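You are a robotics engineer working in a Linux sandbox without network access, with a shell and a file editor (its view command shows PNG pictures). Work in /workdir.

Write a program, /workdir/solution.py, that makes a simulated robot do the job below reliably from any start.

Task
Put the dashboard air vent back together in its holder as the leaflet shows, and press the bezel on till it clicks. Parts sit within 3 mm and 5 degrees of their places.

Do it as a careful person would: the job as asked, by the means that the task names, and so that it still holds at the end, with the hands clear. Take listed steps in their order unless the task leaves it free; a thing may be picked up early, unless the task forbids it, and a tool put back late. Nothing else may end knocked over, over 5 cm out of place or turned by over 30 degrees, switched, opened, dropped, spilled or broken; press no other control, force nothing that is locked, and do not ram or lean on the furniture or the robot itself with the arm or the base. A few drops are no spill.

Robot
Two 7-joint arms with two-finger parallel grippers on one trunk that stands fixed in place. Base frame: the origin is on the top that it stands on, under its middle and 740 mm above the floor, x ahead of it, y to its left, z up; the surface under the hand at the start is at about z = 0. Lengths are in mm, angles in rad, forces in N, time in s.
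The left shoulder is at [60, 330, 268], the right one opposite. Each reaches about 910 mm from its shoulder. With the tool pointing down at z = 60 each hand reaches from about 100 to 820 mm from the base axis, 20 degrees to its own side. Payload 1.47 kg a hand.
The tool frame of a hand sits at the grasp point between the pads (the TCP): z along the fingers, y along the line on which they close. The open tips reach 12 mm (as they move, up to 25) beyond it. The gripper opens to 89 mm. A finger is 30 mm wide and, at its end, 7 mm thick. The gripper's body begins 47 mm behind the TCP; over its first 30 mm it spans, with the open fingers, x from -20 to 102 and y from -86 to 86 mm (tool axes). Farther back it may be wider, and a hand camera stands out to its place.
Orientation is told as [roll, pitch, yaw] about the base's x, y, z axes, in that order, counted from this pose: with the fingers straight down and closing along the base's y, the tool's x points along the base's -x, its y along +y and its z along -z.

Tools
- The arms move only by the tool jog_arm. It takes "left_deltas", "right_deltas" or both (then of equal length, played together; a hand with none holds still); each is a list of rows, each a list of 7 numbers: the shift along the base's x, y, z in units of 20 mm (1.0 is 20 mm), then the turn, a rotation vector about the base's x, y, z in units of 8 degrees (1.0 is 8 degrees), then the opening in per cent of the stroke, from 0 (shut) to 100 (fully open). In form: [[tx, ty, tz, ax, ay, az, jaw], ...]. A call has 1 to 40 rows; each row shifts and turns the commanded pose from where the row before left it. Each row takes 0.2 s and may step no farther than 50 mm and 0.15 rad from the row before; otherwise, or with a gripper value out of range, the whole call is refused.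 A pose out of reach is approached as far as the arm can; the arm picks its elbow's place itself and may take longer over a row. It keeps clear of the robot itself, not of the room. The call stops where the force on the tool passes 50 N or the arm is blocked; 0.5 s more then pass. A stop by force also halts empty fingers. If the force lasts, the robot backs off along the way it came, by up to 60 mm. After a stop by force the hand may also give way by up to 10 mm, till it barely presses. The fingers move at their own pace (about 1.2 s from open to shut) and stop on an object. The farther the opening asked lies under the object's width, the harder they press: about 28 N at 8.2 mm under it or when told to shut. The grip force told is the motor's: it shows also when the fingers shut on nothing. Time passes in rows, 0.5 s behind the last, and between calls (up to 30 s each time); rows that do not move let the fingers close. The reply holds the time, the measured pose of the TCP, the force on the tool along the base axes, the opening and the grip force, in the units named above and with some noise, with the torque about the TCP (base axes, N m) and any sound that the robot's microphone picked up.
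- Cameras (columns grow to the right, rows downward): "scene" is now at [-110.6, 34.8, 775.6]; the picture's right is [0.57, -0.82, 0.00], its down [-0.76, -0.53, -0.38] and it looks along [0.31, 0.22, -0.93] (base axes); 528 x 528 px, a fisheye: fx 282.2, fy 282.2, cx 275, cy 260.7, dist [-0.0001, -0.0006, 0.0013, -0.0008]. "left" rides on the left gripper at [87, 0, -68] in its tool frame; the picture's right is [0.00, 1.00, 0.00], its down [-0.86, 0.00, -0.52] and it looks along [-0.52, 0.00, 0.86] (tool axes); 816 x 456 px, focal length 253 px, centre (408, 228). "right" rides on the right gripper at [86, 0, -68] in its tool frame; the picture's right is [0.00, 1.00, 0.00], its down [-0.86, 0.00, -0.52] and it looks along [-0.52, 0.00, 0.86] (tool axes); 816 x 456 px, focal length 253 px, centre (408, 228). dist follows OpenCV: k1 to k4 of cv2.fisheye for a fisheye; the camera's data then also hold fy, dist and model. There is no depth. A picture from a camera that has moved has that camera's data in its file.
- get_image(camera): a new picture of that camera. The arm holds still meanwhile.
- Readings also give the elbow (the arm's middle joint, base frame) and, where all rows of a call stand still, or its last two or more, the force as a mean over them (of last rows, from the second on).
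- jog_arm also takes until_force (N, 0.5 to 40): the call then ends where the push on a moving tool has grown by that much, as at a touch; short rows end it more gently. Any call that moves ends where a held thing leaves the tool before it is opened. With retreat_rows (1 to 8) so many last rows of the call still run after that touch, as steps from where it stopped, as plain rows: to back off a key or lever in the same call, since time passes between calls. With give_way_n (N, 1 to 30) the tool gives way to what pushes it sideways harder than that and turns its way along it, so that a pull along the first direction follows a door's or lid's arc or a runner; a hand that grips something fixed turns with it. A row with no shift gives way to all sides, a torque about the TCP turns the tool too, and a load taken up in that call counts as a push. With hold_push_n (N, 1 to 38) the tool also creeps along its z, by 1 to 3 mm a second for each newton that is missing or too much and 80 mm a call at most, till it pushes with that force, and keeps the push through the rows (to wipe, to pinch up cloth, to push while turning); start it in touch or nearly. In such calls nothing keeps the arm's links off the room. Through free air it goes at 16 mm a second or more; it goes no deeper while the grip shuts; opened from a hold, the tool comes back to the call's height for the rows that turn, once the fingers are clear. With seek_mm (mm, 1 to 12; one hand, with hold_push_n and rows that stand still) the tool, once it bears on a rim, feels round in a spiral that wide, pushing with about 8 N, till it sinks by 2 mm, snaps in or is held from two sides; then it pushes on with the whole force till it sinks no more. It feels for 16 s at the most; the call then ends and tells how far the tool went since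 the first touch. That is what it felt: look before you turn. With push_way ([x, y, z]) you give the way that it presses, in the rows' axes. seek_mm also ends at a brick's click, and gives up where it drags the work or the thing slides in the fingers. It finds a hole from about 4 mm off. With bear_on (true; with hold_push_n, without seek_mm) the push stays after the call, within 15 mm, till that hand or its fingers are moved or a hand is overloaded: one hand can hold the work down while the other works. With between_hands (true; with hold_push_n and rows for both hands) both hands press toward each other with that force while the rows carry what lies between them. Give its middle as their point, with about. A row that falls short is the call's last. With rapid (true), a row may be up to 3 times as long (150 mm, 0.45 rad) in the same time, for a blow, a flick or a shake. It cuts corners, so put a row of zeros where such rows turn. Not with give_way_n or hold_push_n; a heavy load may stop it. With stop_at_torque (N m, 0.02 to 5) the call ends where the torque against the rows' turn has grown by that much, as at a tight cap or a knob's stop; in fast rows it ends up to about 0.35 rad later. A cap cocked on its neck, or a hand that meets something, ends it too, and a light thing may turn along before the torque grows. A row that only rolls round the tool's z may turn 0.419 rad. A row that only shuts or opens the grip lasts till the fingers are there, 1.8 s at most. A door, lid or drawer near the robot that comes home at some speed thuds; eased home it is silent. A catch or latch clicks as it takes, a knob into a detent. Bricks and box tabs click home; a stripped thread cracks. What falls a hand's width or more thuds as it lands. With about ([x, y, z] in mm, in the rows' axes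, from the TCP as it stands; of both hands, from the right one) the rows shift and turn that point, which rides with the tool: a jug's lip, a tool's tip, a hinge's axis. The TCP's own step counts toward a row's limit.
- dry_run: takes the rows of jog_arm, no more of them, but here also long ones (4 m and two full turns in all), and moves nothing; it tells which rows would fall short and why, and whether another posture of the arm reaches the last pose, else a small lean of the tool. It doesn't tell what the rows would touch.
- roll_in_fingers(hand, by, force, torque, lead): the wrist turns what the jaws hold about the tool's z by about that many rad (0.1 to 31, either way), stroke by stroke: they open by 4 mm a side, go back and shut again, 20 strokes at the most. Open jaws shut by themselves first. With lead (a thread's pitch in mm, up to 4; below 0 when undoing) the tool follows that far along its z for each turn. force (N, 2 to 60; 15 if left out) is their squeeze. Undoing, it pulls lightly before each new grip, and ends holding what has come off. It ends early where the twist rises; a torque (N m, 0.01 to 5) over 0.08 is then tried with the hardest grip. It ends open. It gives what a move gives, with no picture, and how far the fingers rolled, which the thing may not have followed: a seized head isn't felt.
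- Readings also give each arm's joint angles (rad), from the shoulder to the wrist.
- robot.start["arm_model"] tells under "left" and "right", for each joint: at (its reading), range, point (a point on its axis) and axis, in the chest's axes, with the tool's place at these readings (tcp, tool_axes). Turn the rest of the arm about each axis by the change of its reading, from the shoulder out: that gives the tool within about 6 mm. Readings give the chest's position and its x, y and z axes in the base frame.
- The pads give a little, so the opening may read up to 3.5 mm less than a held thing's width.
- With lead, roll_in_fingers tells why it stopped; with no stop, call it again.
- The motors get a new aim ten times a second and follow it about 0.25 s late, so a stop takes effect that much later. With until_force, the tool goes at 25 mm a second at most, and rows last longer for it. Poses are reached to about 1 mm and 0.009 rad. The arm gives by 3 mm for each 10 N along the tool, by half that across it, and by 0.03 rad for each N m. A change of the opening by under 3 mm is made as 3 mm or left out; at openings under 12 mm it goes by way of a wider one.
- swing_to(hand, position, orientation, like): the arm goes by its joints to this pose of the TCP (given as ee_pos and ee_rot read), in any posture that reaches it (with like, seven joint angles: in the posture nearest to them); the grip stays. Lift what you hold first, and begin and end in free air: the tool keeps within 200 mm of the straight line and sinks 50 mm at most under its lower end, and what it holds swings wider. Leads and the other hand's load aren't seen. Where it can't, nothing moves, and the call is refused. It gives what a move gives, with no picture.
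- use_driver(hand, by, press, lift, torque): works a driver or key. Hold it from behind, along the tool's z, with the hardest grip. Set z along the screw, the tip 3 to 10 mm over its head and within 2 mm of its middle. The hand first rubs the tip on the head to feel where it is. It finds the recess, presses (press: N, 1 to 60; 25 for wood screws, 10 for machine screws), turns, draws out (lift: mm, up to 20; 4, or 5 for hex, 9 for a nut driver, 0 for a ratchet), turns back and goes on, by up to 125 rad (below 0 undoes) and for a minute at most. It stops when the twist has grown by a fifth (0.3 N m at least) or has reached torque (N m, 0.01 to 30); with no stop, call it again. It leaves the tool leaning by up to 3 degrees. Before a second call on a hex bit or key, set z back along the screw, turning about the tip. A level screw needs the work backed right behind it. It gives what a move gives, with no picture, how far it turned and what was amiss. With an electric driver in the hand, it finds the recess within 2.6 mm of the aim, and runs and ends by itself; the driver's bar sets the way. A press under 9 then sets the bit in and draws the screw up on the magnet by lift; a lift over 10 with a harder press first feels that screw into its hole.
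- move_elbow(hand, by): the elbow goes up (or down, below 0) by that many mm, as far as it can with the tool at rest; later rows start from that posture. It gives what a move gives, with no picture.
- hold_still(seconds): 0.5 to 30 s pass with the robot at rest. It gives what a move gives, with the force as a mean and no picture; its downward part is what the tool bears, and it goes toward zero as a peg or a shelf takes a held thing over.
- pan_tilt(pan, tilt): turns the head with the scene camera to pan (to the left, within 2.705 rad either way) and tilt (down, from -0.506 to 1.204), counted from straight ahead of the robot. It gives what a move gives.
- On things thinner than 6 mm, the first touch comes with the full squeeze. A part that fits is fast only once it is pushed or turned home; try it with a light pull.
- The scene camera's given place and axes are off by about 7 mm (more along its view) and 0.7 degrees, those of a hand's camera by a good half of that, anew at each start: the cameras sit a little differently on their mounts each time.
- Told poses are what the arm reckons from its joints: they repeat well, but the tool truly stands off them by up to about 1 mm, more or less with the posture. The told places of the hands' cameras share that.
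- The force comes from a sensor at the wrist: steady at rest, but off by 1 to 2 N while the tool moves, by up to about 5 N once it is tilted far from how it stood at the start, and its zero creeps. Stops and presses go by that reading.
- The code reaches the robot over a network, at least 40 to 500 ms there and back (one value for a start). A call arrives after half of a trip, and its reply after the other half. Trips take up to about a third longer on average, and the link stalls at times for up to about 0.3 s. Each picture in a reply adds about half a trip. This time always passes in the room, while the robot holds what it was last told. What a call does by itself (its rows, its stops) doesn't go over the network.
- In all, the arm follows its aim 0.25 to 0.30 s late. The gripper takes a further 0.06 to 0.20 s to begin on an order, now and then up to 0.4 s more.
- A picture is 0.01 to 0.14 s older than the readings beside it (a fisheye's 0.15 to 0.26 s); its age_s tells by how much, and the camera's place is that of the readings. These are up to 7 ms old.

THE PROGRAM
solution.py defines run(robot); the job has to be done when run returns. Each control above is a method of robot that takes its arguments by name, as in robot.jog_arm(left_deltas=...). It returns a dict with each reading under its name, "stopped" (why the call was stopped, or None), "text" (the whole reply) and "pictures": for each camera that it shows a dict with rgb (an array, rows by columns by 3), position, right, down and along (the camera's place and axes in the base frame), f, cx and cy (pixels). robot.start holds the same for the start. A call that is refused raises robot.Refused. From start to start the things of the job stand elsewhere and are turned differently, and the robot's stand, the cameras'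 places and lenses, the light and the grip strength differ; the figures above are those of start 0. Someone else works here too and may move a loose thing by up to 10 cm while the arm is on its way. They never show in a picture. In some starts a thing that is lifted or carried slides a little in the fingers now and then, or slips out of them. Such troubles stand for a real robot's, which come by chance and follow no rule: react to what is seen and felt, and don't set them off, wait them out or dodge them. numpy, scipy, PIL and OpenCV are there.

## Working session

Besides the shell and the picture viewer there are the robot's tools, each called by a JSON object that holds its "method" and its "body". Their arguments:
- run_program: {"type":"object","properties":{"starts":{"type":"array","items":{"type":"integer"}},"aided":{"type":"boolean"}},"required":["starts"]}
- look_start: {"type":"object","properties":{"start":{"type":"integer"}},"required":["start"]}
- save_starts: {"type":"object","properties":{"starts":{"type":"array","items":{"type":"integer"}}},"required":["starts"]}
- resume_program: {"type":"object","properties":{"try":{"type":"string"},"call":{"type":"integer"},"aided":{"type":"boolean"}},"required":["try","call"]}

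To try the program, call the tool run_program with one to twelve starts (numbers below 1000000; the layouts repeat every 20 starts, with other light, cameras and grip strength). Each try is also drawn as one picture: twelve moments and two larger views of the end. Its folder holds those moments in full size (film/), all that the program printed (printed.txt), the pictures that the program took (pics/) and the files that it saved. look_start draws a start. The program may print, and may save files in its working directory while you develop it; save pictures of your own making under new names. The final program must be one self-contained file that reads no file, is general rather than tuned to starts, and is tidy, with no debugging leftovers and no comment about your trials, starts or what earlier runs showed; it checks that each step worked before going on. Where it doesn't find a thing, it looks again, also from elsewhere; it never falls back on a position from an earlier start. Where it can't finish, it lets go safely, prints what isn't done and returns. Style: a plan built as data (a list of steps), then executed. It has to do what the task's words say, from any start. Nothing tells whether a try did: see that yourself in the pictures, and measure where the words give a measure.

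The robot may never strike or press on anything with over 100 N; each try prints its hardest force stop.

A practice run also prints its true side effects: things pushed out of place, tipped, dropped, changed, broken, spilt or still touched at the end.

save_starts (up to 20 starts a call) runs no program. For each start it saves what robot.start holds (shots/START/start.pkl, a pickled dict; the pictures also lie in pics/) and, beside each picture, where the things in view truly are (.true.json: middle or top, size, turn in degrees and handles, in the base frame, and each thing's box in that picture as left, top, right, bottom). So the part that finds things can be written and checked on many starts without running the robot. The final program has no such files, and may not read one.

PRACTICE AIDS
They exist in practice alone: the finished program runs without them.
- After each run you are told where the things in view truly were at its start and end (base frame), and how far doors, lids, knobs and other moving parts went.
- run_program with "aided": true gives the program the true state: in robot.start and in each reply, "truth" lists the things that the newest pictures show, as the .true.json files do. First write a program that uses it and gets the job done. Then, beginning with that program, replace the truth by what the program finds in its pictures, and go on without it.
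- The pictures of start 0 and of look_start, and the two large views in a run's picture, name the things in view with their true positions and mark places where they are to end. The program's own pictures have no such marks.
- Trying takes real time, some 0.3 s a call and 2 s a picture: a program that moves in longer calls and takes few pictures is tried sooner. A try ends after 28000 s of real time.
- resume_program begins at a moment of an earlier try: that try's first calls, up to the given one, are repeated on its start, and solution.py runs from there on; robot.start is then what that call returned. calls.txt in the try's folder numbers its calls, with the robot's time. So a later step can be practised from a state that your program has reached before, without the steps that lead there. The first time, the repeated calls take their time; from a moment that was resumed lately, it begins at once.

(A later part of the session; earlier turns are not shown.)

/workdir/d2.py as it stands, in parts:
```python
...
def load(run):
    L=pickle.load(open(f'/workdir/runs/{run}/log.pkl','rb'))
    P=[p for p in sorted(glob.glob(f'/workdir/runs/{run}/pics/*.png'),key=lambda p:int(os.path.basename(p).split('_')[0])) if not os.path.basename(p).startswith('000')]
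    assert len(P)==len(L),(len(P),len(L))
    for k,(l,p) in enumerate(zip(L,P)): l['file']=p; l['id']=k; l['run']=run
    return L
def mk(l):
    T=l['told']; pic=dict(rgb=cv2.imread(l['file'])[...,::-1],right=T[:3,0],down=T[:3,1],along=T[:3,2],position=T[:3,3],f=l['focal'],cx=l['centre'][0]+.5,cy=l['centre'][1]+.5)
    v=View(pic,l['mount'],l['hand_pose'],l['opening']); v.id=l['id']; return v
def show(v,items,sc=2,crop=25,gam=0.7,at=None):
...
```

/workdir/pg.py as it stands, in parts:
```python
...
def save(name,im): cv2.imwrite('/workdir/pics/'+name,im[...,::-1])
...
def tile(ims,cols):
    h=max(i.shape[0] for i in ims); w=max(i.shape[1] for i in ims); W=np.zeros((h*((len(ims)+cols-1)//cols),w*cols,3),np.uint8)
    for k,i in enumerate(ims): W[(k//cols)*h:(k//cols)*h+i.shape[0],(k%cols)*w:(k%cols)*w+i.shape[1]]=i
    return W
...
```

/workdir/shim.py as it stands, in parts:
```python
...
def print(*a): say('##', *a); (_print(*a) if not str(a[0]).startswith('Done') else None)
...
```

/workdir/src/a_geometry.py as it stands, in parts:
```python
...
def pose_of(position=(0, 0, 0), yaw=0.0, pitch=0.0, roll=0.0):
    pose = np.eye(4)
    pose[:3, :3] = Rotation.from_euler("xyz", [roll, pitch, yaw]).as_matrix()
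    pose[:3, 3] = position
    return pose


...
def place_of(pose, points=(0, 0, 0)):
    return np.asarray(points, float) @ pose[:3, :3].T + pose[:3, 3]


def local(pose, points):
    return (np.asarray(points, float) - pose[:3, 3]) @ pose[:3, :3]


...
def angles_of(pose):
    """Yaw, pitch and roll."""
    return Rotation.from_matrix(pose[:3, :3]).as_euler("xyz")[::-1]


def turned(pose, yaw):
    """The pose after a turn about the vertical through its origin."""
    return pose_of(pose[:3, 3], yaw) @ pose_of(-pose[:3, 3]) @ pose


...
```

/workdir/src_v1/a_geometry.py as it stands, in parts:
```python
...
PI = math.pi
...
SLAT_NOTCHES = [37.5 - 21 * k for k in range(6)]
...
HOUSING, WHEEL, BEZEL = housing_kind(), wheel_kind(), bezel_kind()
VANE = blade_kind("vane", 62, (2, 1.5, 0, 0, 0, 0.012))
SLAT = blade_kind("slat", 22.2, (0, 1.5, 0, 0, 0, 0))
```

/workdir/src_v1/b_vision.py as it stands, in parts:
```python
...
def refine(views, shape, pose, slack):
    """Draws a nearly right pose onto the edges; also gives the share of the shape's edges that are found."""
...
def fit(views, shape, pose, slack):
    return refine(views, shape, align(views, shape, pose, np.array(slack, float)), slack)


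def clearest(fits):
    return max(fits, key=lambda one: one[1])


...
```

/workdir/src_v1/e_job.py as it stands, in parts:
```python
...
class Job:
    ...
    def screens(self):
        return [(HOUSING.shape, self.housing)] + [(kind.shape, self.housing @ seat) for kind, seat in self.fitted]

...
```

```bash
cd /workdir && cat > u5.py <<'EOF'
from d2 import *
seats=[(VANE,pose_of((-15,y,50))) for y in (11,-11)]+[(SLAT,pose_of((SLAT_NOTCHES[k],0,74),PI/2)) for k in (0,5,1,4,2,3)]+[(WHEEL,pose_of((66,0,74))),(BEZEL,pose_of((0,0,85)))]
ims=[]
L=load('014_start3'); I=[l for l in L if l['where']=='inspect']
for n in (1,3,5,7):
    for l in I[2*n:2*n+2]:
        v=mk(l); H=l['housing']; v.screens+=[(k.shape,H@p) for k,p in seats[:n+1]]
        H2,hs=fit([v],HOUSING.shape,H,(3,3,0,0,0,0.02)); v.screens=v.screens[:-1]+[(HOUSING.shape,H2)]
        k,seat=seats[n]; p,sp=refine([v],k.shape,H2@seat,(1,1,0,0.05,0,0))
        print(n,H2[:2,3],hs,local(H2@seat,p[:3,3]),np.degrees(angles_of(np.linalg.inv(H2@seat)@p)[2]),sp)
        ims.append(show(v,[(k.shape,H2@seat)],3,25)[:330,:420])
save('u1.png',tile(ims,4))
for run in ['014_start3','014_start10','014_start2','015_start16','015_start4','015_start7','015_start9']:
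    for l in load(run):
        for t in l['truth'] or []:
            if 'bezel' in t['name'] and t['centre'][2]==11 and np.hypot(*(np.array(t['centre'][:2])-l['hand_pose'][:2,3]))<6 and l['hand_pose'][2,3]<140 and l['where']!='insert':
                v=mk(l); P=pose_of(t['centre'],math.radians(t['yaw'])); a,sa=fit([v],BEZEL.shape,P,(2,2,0,0,0,0.02)); print(run,l['id'],round(l['hand_pose'][2,3]),'%.2f %.2f'%(sa,refine([v],BEZEL.shape,turned(a,PI),(2,2,0,0,0,0.02))[1]),end=' | ')
    print()
EOF
python3 u5.py
```

```text
1 [249.51 149.67] 0.8504672897196262 [0.41 0.66 0.  ] 1.7479314664099097 0.8723776223776224
1 [249.61 149.43] 0.8984375 [-0.42 -0.5   0.  ] -0.9197404141308878 0.311804008908686
3 [249.74 151.65] 0.8822784810126583 [ 0.51  0.58 -0.  ] -0.6883704016823229 0.4856115107913669
3 [249.35 151.69] 0.8315018315018315 [-0.1  -0.48  0.  ] 0.18674879390579366 0.48095238095238096
5 [249.49 151.14] 0.7822164948453608 [ 0.94 -0.57 -0.  ] 0.8486233547122836 0.7482014388489209
5 [249.23 151.39] 0.8813559322033898 [ 0.08 -0.96 -0.  ] 1.195388891102871 0.3778801843317972
7 [249.23 151.04] 0.8102766798418972 [-0.26 -0.88  0.  ] 0.19156192915919323 0.5871212121212122
7 [249.08 151.41] 0.8703976435935199 [-0.14 -1.06 -0.  ] 0.38825837720424 0.3981042654028436
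014_start3 67 134 0.67 0.60 | 014_start3 68 55 0.73 0.69 | 
014_start10 67 135 0.63 0.56 | 014_start10 68 55 0.66 0.60 | 
014_start2 64 135 0.54 0.46 | 014_start2 68 56 0.65 0.62 | 014_start2 70 135 0.58 0.50 | 014_start2 71 54 0.69 0.62 | 014_start2 73 135 0.56 0.48 | 014_start2 74 55 0.63 0.60 | 014_start2 76 135 0.58 0.50 | 014_start2 77 55 0.65 0.61 | 
015_start16 19 135 0.69 0.62 | 015_start16 20 135 0.77 0.74 | 
015_start4 17 136 0.65 0.57 | 015_start4 18 135 0.79 0.73 | 
015_start7 19 136 0.72 0.62 | 015_start7 20 135 0.84 0.77 | 
```

View /workdir/pics/u1.png

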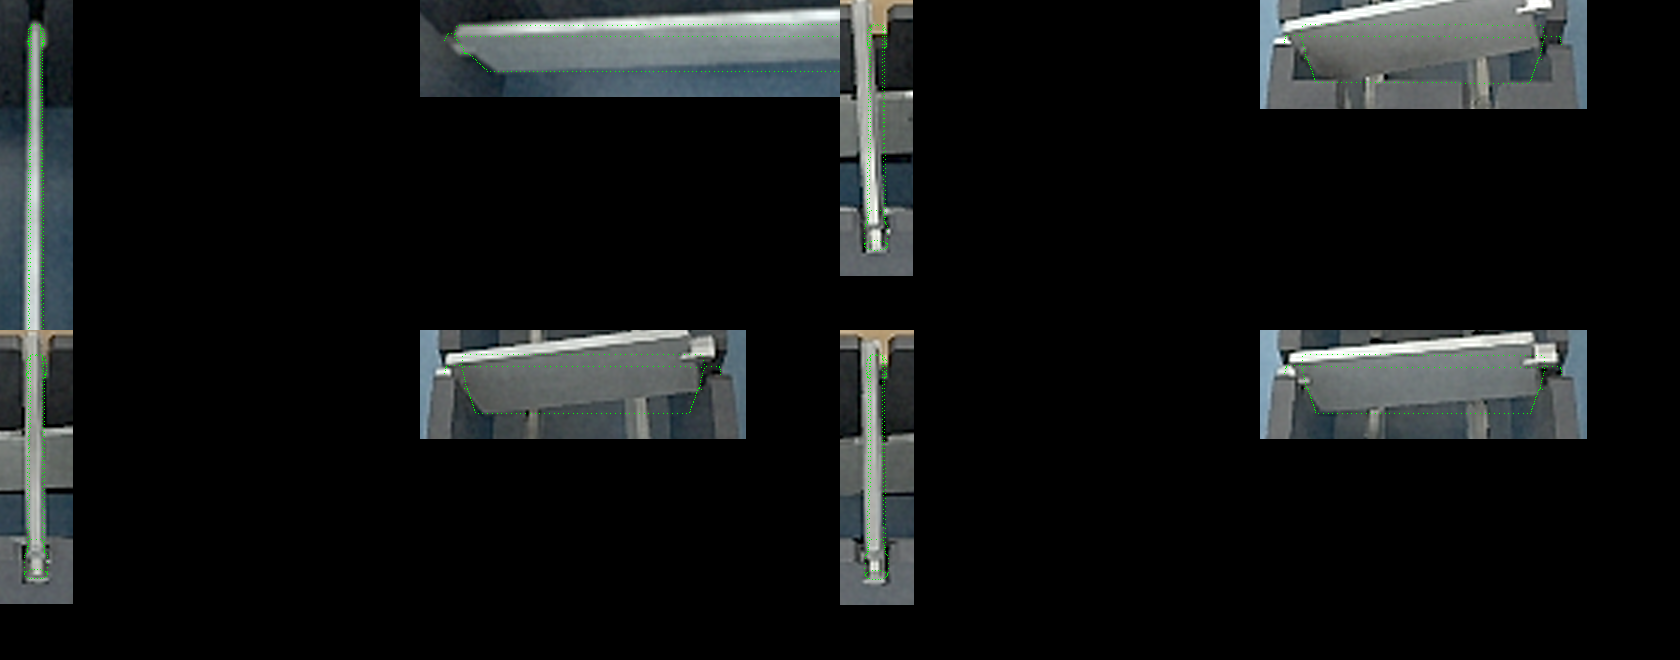

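```bash
cd /workdir && grep -E "fit inspect|END|feel|fit insert" runs/014_start3/out.txt | cut -c1-200 | sed -n 1,75p; grep END runs/014_start3/out.txt; grep END runs/014_start10/out.txt;  grep END runs/014_start2/out.txt
```

```text
  47.5     feel ok [187.1 -87.8  40.3] err [ 0.1  0.5 -1. ] F [-0.2  0.   0. ]
  55.0   fit insert [8] vane moved [ 0.1 -0.8 -0. ] [262.5 165.9 111.6] y89.7 p-0.1 r0.3 s0.61 | true [262.0, 166.0, 112.0] y-90.0 t1
  57.5     feel ok [260.3 165.  112.4] err [ 0.2  0.1 -1.2] F [ 0.  -0.2 -0.3]
  59.6     feel ok [260.8 165.3  99.2] err [ 0.3 -0.1 -1.7] F [ 0.1 -0.2  0.1]
  67.9   fit inspect [9, 10] vane moved [-1.4  0.   0.8] [262.  166.1  46.8] y-89.9 p-0.3 r0.8 s0.92 | true [261.0, 166.0, 46.0] y-90.0 t0
  81.3     feel ok [227.3 -87.   40.4] err [ 0.7  1.  -0.7] F [0.3 0.  0.1]
  88.6   fit insert [14] vane moved [ 0.3 -0.2  0. ] [241.2 165.8 111.8] y89.6 p-0.0 r-0.1 s0.66 | true [241.0, 166.0, 112.0] y-90.0 t1
  91.0     feel ok [239.6 165.8 112.2] err [ 0.6  0.7 -1.3] F [-0.1 -0.1  0. ]
  93.1     feel ok [239.4 165.2  99.9] err [ 0.1 -0.1 -1.2] F [-0.1 -0.2  0. ]
 101.5   fit inspect [15, 16] vane moved [-1.3  0.3  4.9] [238.9 165.8  50.9] y-90.2 p3.0 r-0.6 s0.69 | true [238.0, 166.0, 53.0] y-90.0 t6
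 131.8     feel ok [193.6 438.5  39.5] err [ 0.3  0.9 -1.5] F [-0.2  0.1  0.2]
 140.4   fit insert [24] slat moved [ 0.   0.8 -0. ] [249.6 115.1 111.1] y0.4 p0.1 r0.3 s0.52 | true [248.0, 114.0, 111.0] y-180.0 t0
 142.7     feel ok [249.6 112.3 112.4] err [ 0.4  1.1 -0.7] F [-0.5 -0.1  0.3]
 144.3     feel STOP [249.8 111.6 107.3] err [0.5 0.1 7.4] F [-0.6  0.   0.9]
 146.7     feel ok [250.8 112.2 112.4] err [ 0.   0.3 -0.1] F [-0.4  0.3  0.4]
 148.7     feel ok [250.1 112.   99.9] err [-0.5  0.   0.3] F [-0.1  0.   0.1]
 157.0   fit inspect [25, 26] slat moved [-0.7 -0.1 -1. ] [248.3 112.5  69. ] y1.1 p-1.0 r-0.4 s0.89 | true [249.0, 112.0, 70.0] y-179.0 t0
 169.1     feel ok [289.9 359.8  41.4] err [0.2 1.  0.8] F [-0.5  0.2  0.4]
 177.5   fit insert [30] slat moved [-0.   0.7 -0. ] [248.4 218.3 112.7] y0.1 p-0.1 r-0.3 s0.49 | true [248.0, 218.0, 116.0] y-180.0 t0
 180.1     feel ok [250.8 217.6 115. ] err [0.6 0.8 1.1] F [-0.3  0.   0.4]
 182.3     feel STOP [250.  217.  103.6] err [0.3 0.6 2.7] F [-0.6 -0.6  1.4]
 190.4   fit inspect [31, 32] slat moved [ 0.9 -1.2  1.2] [250.  218.   71.2] y3.6 p0.7 r5.7 s0.60 | true [251.0, 217.0, 77.0] y-176.0 t16
 200.5     feel ok [283.7 444.   40. ] err [-0.   0.4 -0.8] F [-0.5  0.1  0.4]
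 208.7   fit insert [36] slat moved [-0.   0.5  0. ] [249.  136.3 111.2] y0.5 p0.3 r-0.1 s0.54 | true [248.0, 136.0, 111.0] y-179.0 t1
 211.1     feel ok [249.9 134.1 113.1] err [ 0.2  0.3 -0.5] F [-0.1  0.4  0.1]
 212.7     feel STOP [249.9 134.1 107.8] err [0.5 0.1 7.6] F [-0.4  0.3  0.7]
 215.1     feel ok [250.1 134.9 112.4] err [-0.6  0.6 -0.3] F [-0.4  0.1  0. ]
 217.2     feel ok [251.3 134.2 100.5] err [0.3 0.3 0.3] F [-0.3  0.3  0.6]
 225.6   fit inspect [37, 38] slat moved [ 0.3 -1.2 -0.8] [249.4 133.9  69.2] y0.6 p1.7 r1.5 s0.88 | true [250.0, 134.0, 71.0] y-180.0 t3
 236.6     feel ok [239.8 441.1  40. ] err [ 0.7  0.3 -0.4] F [0.  0.1 0.3]
 244.9   fit insert [42] slat moved [0.  0.7 0. ] [249.1 199.7 111.9] y0.0 p-0.4 r0.2 s0.48 | true [248.0, 199.0, 112.0] y-180.0 t1
 247.5     feel ok [249.9 196.6 112.5] err [ 0.1  0.2 -0.6] F [-0.1 -0.1  0.4]
 249.7     feel STOP [250.1 197.1 102.9] err [0.3 0.3 2.6] F [-0.1  0.5  0.9]
 257.9   fit inspect [43, 44] slat moved [ 0.7 -0.7  3.3] [249.7 197.2  73.3] y1.6 p7.1 r1.4 s0.69 | true [250.0, 197.0, 76.0] y-179.0 t13
 267.9     feel ok [247.2 357.7  40.6] err [0.5 0.4 0.5] F [0.2 0.  0.2]
 276.2   fit insert [48] slat moved [-0.   1.4  0. ] [249.3 157.1 112.9] y0.3 p0.2 r-0.1 s0.52 | true [248.0, 156.0, 117.0] y-180.0 t1
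 278.8     feel ok [250.1 154.8 113.5] err [0.9 0.3 0.5] F [-0.4  0.2 -0.1]
 280.9     feel ok [250.  154.7 100.7] err [1.1 0.3 0.4] F [-0.2  0.1  0. ]
 289.3   fit inspect [49, 50] slat moved [ 0.6 -0.9  1.5] [249.7 155.2  71.5] y0.9 p4.5 r0.2 s0.91 | true [250.0, 155.0, 73.0] y-180.0 t6
 299.4     feel ok [202.  354.5  40.3] err [ 0.1  0.9 -0.1] F [-0.2  0.1  0.2]
 312.3     feel ok [202.7 354.   40.7] err [-0.5  0.3  0.7] F [0.2 0.  0.5]
 321.1   fit insert [57] slat moved [-0.   0.8 -0. ] [248.4 177.7 112.6] y0.1 p0.0 r-0.2 s0.47 | true [247.0, 177.0, 113.0] y-180.0 t0
 323.6     feel ok [249.3 175.7 114.2] err [-0.4 -0.2  0.9] F [-0.2 -0.1 -0.1]
 326.2     feel STOP [249.5 176.1 101.7] err [0.  0.2 1.5] F [ 0.3 -0.1  0.8]
 334.5   fit inspect [58, 59] slat moved [ 0.7 -1.2  2.8] [249.7 175.7  72.8] y1.8 p8.1 r1.6 s0.89 | true [250.0, 176.0, 74.0] y-179.0 t9
 356.1     feel ok [ 209.8 -205.9   52.9] err [-0.3  0.6 -0.5] F [-0.5  0.   0.2]
 363.8   fit insert [63] thumb wheel moved [ 2.3 -0.7  2.2] [251.6  85.8 114.1] y-0.2 p0.0 r0.2 s0.78 | true [249.0, 86.0, 112.0] y-90.0 t5
 366.3     feel ok [246.9  85.4 117. ] err [-0.1  1.  -0.7] F [-0.2  0.  -0.3]
 368.0     feel STOP [247.4  85.4 112.6] err [ 0.5  0.8 11.6] F [ 1.1 -0.2 -0.1]
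 370.3     feel ok [246.8  86.1 117.4] err [-0.6 -0.3  0.1] F [-0.1 -0.4 -0.4]
 371.8     feel STOP [247.   86.  115.9] err [-0.1 -0.4 15.3] F [0.6 0.1 0.5]
 374.3     feel ok [247.   84.3 117.8] err [0.  0.3 0.1] F [-0.3  0.1  0.3]
 376.0     feel STOP [247.7  84.4 112.8] err [ 0.8  0.7 12.2] F [ 0.3 -0.1  0. ]
 378.4     feel ok [246.3  87.1 118. ] err [-1.1 -0.3  0.3] F [-0.1 -0.3 -0.3]
 379.7     feel STOP [246.8  87.  116.2] err [-0.6 -0.7 15.7] F [-0.3  0.2  0.9]
 382.3     feel ok [246.6  82.9 117.8] err [-0.4  0.1 -0.1] F [-0.4  0.4  0.1]
 383.6     feel STOP [246.7  83.2 116. ] err [-0.4  0.6 15.3] F [0.  0.1 0.3]
 386.2     feel ok [247.5  89.2 117.9] err [0.6 0.1 0.1] F [-0.2 -0.1  0.3]
 387.7     feel STOP [248.1  89.1 115.1] err [ 1.5  0.5 14.5] F [0.9 0.3 0.6]
 390.3     feel ok [245.9  81.5 117.5] err [-1.4  0.1 -0.2] F [-0.4  0.1  0.4]
 391.6     feel STOP [246.5  81.4 116.2] err [-1.1 -0.1 15.5] F [0.  0.3 0.5]
 394.1     feel ok [246.5  84.9 117.4] err [-0.4 -0.5  0. ] F [-0.2  0.2  0.5]
 395.4     feel STOP [246.8  85.8 116.3] err [-0.3  0.5 15.6] F [-0.1  0.2  0.8]
 403.5   fit inspect [64, 65] thumb wheel moved [ 0.1 -1.2 -0.9] [249.7  83.5  73.1] y0.9 p-6.0 r-1.3 s0.69 | true [250.0, 84.0, 74.0] y-89.0 t15
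 414.3     feel ok [ 302.2 -122.    29.5] err [ 0.5 -0.3  0.5] F [-0.8  0.4  3.1]
 422.6   fit insert [69] bezel moved [-0.6  0.5 -4. ] [249.8 151.  107.4] y-90.2 p0.1 r0.1 s0.83 | true [249.0, 151.0, 108.0] y-90.0 t0
 424.4     feel ok [249.8 149.9 120.5] err [ 0.4  0.  -0.9] F [-0.3  0.1 -0.3]
 426.8     feel STOP [248.7 149.9 109. ] err [-0.   0.2  4.6] F [-0.2  0.1  0. ]
 434.8   fit inspect [70, 71] bezel moved [ 0.2 -0.3  0.7] [249.2 150.3  85.7] y-90.3 p0.8 r0.1 s0.68 | true [249.0, 151.0, 86.0] y-90.0 t1
 439.8     feel STOP [250.5 150.3 104.8] err [ 1.4 -0.4  6.9] F [-0.3  0.5  0.1]
 452.9 END [(' slat', [248.0, 113.0, 70.0], 0), (' slat', [250.0, 197.0, 70.0], 0), (' slat', [249.0, 133.0, 70.0], 0), (' slat', [250.0, 175.0, 70.0], 0), (' slat', [250.0, 154.0, 70.0], 0), (' slat'
 452.9 END [(' slat', [248.0, 113.0, 70.0], 0), (' slat', [250.0, 197.0, 70.0], 0), (' slat', [249.0, 133.0, 70.0], 0), (' slat', [250.0, 175.0, 70.0], 0), (' slat', [250.0, 154.0, 70.0], 0), (' slat', [249.0, 218.0, 70.0], 0), (' vane', [260.0, 166.0, 46.0], 0), (' vane', [238.0, 166.0, 46.0], 0), ('wheel', [249.0, 84.0, 74.0], 15), ('bezel', [249.0, 150.0, 84.0], 0), (' tray', [254.0, -121.0, 7.0], 0), (' tray', [244.0, 398.0, 6.0], 0), ('using', [249.0, 150.0, 51.0], 0), ('older', [250.0, 150.0, 19.0], 0), ('aflet', [551.0, 147.0, 133.0], 0)]
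 519.4 END [(' slat', [249.0, 133.0, 70.0], 0), (' slat', [249.0, 112.0, 70.0], 0), (' slat', [249.0, 196.0, 70.0], 0), (' slat', [249.0, 175.0, 70.0], 0), (' slat', [249.0, 217.0, 70.0], 0), (' slat', [249.0, 154.0, 70.0], 0), (' vane', [260.0, 165.0, 46.0], 0), (' vane', [238.0, 165.0, 46.0], 0), ('wheel', [249.0, 84.0, 74.0], 15), ('bezel', [249.0, 149.0, 84.0], 0), (' tray', [255.0, -122.0, 7.0], 0), (' tray', [243.0, 391.0, 6.0], 0), ('using', [249.0, 149.0, 51.0], 0), ('aflet', [539.0, 74.0, 133.0], 0), ('older', [250.0, 150.0, 19.0], 0)]
 423.8 END [(' slat', [249.0, 218.0, 70.0], 0), (' slat', [249.0, 113.0, 70.0], 0), (' slat', [249.0, 197.0, 70.0], 0), (' slat', [249.0, 176.0, 70.0], 0), (' slat', [249.0, 134.0, 70.0], 0), (' slat', [249.0, 155.0, 70.0], 0), (' vane', [261.0, 166.0, 46.0], 0), (' vane', [238.0, 165.0, 46.0], 0), ('wheel', [249.0, 84.0, 74.0], 15), ('bezel', [249.0, 150.0, 84.0], 0), (' tray', [253.0, -109.0, 7.0], 0), (' tray', [249.0, 390.0, 6.0], 0), ('using', [249.0, 150.0, 51.0], 0), ('older', [250.0, 150.0, 19.0], 0), ('aflet', [530.0, 138.0, 133.0], 0)]
```

```bash
cd /workdir && cat > u6.py <<'EOF'
from d2 import *
L=load('014_start3'); T=[l.split() for l in open('runs/014_start3/calls.txt')]
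for l in L[14:]:
    t=[x for x in l['truth'] if x['centre'][2]>40 and x['centre'][2]<90 and x['name'][-4:] in('vane','slat') and x['tilt']>0]
    print(T[l['call']-1][1],l['where'],[(x['name'][-4:],int(x['centre'][1]),int(x['centre'][2]),x['tilt']) for x in t],end=' | ')
EOF
python3 u6.py
```

```text
88.8 insert [] | 98.4 inspect [('vane', 166, 53, 6)] | 101.7 inspect [('vane', 166, 53, 6)] | 108.2 take_turn [('vane', 166, 53, 6)] | 109.9 take_turn [('vane', 166, 53, 6)] | 113.3 take_turn [('vane', 166, 53, 6)] | 116.8 take_turn [('vane', 166, 53, 6)] | 123.9 search [('vane', 166, 53, 6)] | 127.2 search [('vane', 166, 53, 6)] | 129.4 pick [('vane', 166, 53, 6)] | 140.5 insert [('vane', 166, 53, 6)] | 153.8 inspect [('vane', 165, 53, 6)] | 157.1 inspect [('vane', 165, 53, 6)] | 160.5 search [('vane', 165, 53, 6)] | 164.2 search [('vane', 165, 53, 6)] | 166.7 pick [('vane', 165, 53, 6)] | 177.6 insert [('vane', 165, 53, 6)] | 187.2 inspect [('slat', 217, 77, 16), ('vane', 166, 53, 6)] | 190.6 inspect [('slat', 217, 77, 16), ('vane', 166, 53, 6)] | 193.1 search [('slat', 217, 77, 16), ('vane', 166, 53, 6)] | 196.0 search [('slat', 217, 77, 16), ('vane', 166, 53, 6)] | 198.1 pick [('slat', 217, 77, 16), ('vane', 166, 53, 6)] | 208.9 insert [('slat', 217, 77, 16), ('vane', 166, 53, 6)] | 222.4 inspect [('slat', 134, 71, 3), ('slat', 217, 77, 16), ('vane', 166, 53, 6)] | 225.7 inspect [('slat', 134, 71, 3), ('slat', 217, 77, 16), ('vane', 166, 53, 6)] | 228.8 search [('slat', 134, 71, 3), ('slat', 217, 77, 16), ('vane', 166, 53, 6)] | 232.0 search [('slat', 134, 71, 3), ('slat', 217, 77, 16), ('vane', 166, 53, 6)] | 234.1 pick [('slat', 134, 71, 3), ('slat', 217, 77, 16), ('vane', 166, 53, 6)] | 245.1 insert [('slat', 134, 71, 3), ('slat', 217, 77, 16), ('vane', 166, 53, 6)]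 | 254.8 inspect [('slat', 197, 76, 13), ('slat', 134, 71, 3), ('slat', 219, 77, 21), ('vane', 166, 53, 6)] | 258.1 inspect [('slat', 197, 76, 13), ('slat', 134, 71, 3), ('slat', 219, 77, 21), ('vane', 166, 53, 6)] | 260.8 search [('slat', 197, 76, 13), ('slat', 134, 71, 3), ('slat', 219, 77, 21), ('vane', 166, 53, 6)] | 263.3 search [('slat', 197, 76, 13), ('slat', 134, 71, 3), ('slat', 219, 77, 21), ('vane', 166, 53, 6)] | 265.4 pick [('slat', 197, 76, 13), ('slat', 134, 71, 3), ('slat', 219, 77, 21), ('vane', 166, 53, 6)] | 276.4 insert [('slat', 197, 76, 13), ('slat', 134, 71, 3), ('slat', 219, 77, 21), ('vane', 166, 53, 6)] | 286.1 inspect [('slat', 197, 76, 13), ('slat', 134, 71, 3), ('slat', 155, 73, 6), ('slat', 219, 77, 21), ('vane', 166, 53, 6)] | 289.4 inspect [('slat', 197, 76, 13), ('slat', 134, 71, 3), ('slat', 155, 73, 6), ('slat', 219, 77, 21), ('vane', 166, 53, 6)] | 292.3 search [('slat', 197, 76, 13), ('slat', 134, 71, 3), ('slat', 155, 73, 6), ('slat', 219, 77, 21), ('vane', 166, 53, 6)] | 295.0 search [('slat', 197, 76, 13), ('slat', 134, 71, 3), ('slat', 155, 73, 6), ('slat', 219, 77, 21), ('vane', 166, 53, 6)] | 297.0 pick [('slat', 197, 76, 13), ('slat', 134, 71, 3), ('slat', 155, 73, 6), ('slat', 219, 77, 21), ('vane', 166, 53, 6)] | 305.1 search [('slat', 197, 76, 13), ('slat', 134, 71, 3), ('slat', 155, 73, 6), ('slat', 219, 77, 21), ('vane', 166, 53, 6)] | 307.8 search [('slat', 197, 76, 13), ('slat', 134, 71, 3), ('slat', 155, 73, 6), ('slat', 219, 77, 21), ('vane', 166, 53, 6)] | 309.9 pick [('slat', 197, 76, 13), ('slat', 134, 71, 3), ('slat', 155, 73, 6), ('slat', 219, 77, 21), ('vane', 166, 53, 6)] | 321.2 insert [('slat', 197, 76, 13), ('slat', 134, 71, 3), ('slat', 155, 73, 6), ('slat', 219, 77, 21), ('vane', 166, 53, 6)] | 331.3 inspect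 [('slat', 198, 76, 14), ('slat', 134, 71, 2), ('slat', 176, 74, 9), ('slat', 155, 73, 6), ('slat', 219, 77, 21), ('vane', 166, 53, 6)] | 334.6 inspect [('slat', 198, 76, 14), ('slat', 134, 71, 2), ('slat', 176, 74, 9), ('slat', 155, 73, 6), ('slat', 219, 77, 21), ('vane', 166, 53, 6)] | 340.0 search [('slat', 198, 76, 14), ('slat', 134, 71, 2), ('slat', 176, 74, 9), ('slat', 155, 73, 6), ('slat', 219, 77, 21), ('vane', 166, 53, 6)] | 349.0 search [('slat', 198, 76, 14), ('slat', 134, 71, 2), ('slat', 176, 74, 9), ('slat', 155, 73, 6), ('slat', 219, 77, 21), ('vane', 166, 53, 6)] | 353.7 pick [('slat', 198, 76, 14), ('slat', 134, 71, 2), ('slat', 176, 74, 9), ('slat', 155, 73, 6), ('slat', 219, 77, 21), ('vane', 166, 53, 6)] | 364.0 insert [('slat', 198, 76, 14), ('slat', 134, 71, 2), ('slat', 176, 74, 9), ('slat', 155, 73, 6), ('slat', 219, 77, 21), ('vane', 166, 53, 6)] | 400.4 inspect [('slat', 198, 76, 14), ('slat', 134, 71, 2), ('slat', 175, 74, 9), ('slat', 155, 73, 6), ('slat', 218, 77, 22), ('vane', 166, 53, 6)] | 403.7 inspect [('slat', 198, 76, 14), ('slat', 134, 71, 2), ('slat', 175, 74, 9), ('slat', 155, 73, 6), ('slat', 218, 77, 22), ('vane', 166, 53, 6)] | 406.1 search [('slat', 198, 76, 14), ('slat', 134, 71, 2), ('slat', 175, 74, 9), ('slat', 155, 73, 6), ('slat', 218, 77, 22), ('vane', 166, 53, 6)] | 409.4 search [('slat', 198, 76, 14), ('slat', 134, 71, 2), ('slat', 175, 74, 9), ('slat', 155, 73, 6), ('slat', 218, 77, 22), ('vane', 166, 53, 6)] | 411.8 pick [('slat', 198, 76, 14), ('slat', 134, 71, 2), ('slat', 175, 74, 9), ('slat', 155, 73, 6), ('slat', 218, 77, 22), ('vane', 166, 53, 6)] | 422.8 insert [('slat', 198, 76, 14), ('slat', 134, 71, 2), ('slat', 175, 74, 9), ('slat', 155, 73, 6), ('slat', 218, 77, 22), ('vane', 166, 53, 6)] | 431.6 inspect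 [('slat', 195, 76, 24), ('slat', 134, 71, 2), ('slat', 175, 74, 9), ('slat', 155, 73, 5), ('slat', 216, 77, 33), ('vane', 166, 53, 6)] | 434.9 inspect [('slat', 195, 76, 24), ('slat', 134, 71, 2), ('slat', 175, 74, 9), ('slat', 155, 73, 5), ('slat', 216, 77, 33), ('vane', 166, 53, 6)] | 
```

```bash
cd /workdir && cat > u7.py <<'EOF'
from d2 import *
L=load('014_start3'); ims=[]
for k in (59,65):
    v=mk(L[k]); H=L[k]['housing']
    im=show(v,[],4,330,gam=0.55,at=place_of(H,(-15,0,75))); ims.append(im)
save('u1.png',tile(ims,2))
l=L[59]; V=[mk(L[58]),mk(L[59])]; H=l['housing']
for v in V: v.screens.append((HOUSING.shape,H))
for k in (1,4,2,3,5):
    seat=H@pose_of((SLAT_NOTCHES[k],0,74),PI/2)
    p,s=clearest(fit(V,SLAT.shape,seat@pose_of((0,0,z),pitch=a),(2,2,3,0.2,0.12,0.08)) for z,a in ((0,0),(4,0.15),(4,-0.15)))
    off=np.linalg.inv(seat)@p; print(k,off[:3,3],np.degrees(angles_of(off)),s,'pins',local(seat,place_of(p,[(25,0,0),(-25,0,0)])).ravel())
EOF
python3 u7.py
```

```text
1 [ 0.26 -0.83 -0.05] [0.22 1.98 0.03] 0.9287469287469288 pins [ 25.24  -0.73  -0.91 -24.73  -0.92   0.81]
4 [1.53 1.3  4.59] [-2.24 11.83 -7.24] 0.9498806682577565 pins [ 25.98   0.35  -0.54 -22.92   2.25   9.71]
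2 [ 0.73 -0.78  1.4 ] [0.31 5.31 0.05] 0.9170616113744076 pins [ 25.62  -0.65  -0.91 -24.16  -0.91   3.72]
3 [ 0.97 -0.97  2.73] [1.53 8.19 1.56] 0.8852459016393442 pins [ 25.71  -0.31  -0.83 -23.76  -1.63   6.29]
5 [1.96 1.57 5.51] [ -4.5   14.71 -15.23] 0.8967889908256881 pins [ 26.06  -0.33  -0.84 -22.15   3.47  11.85]
```

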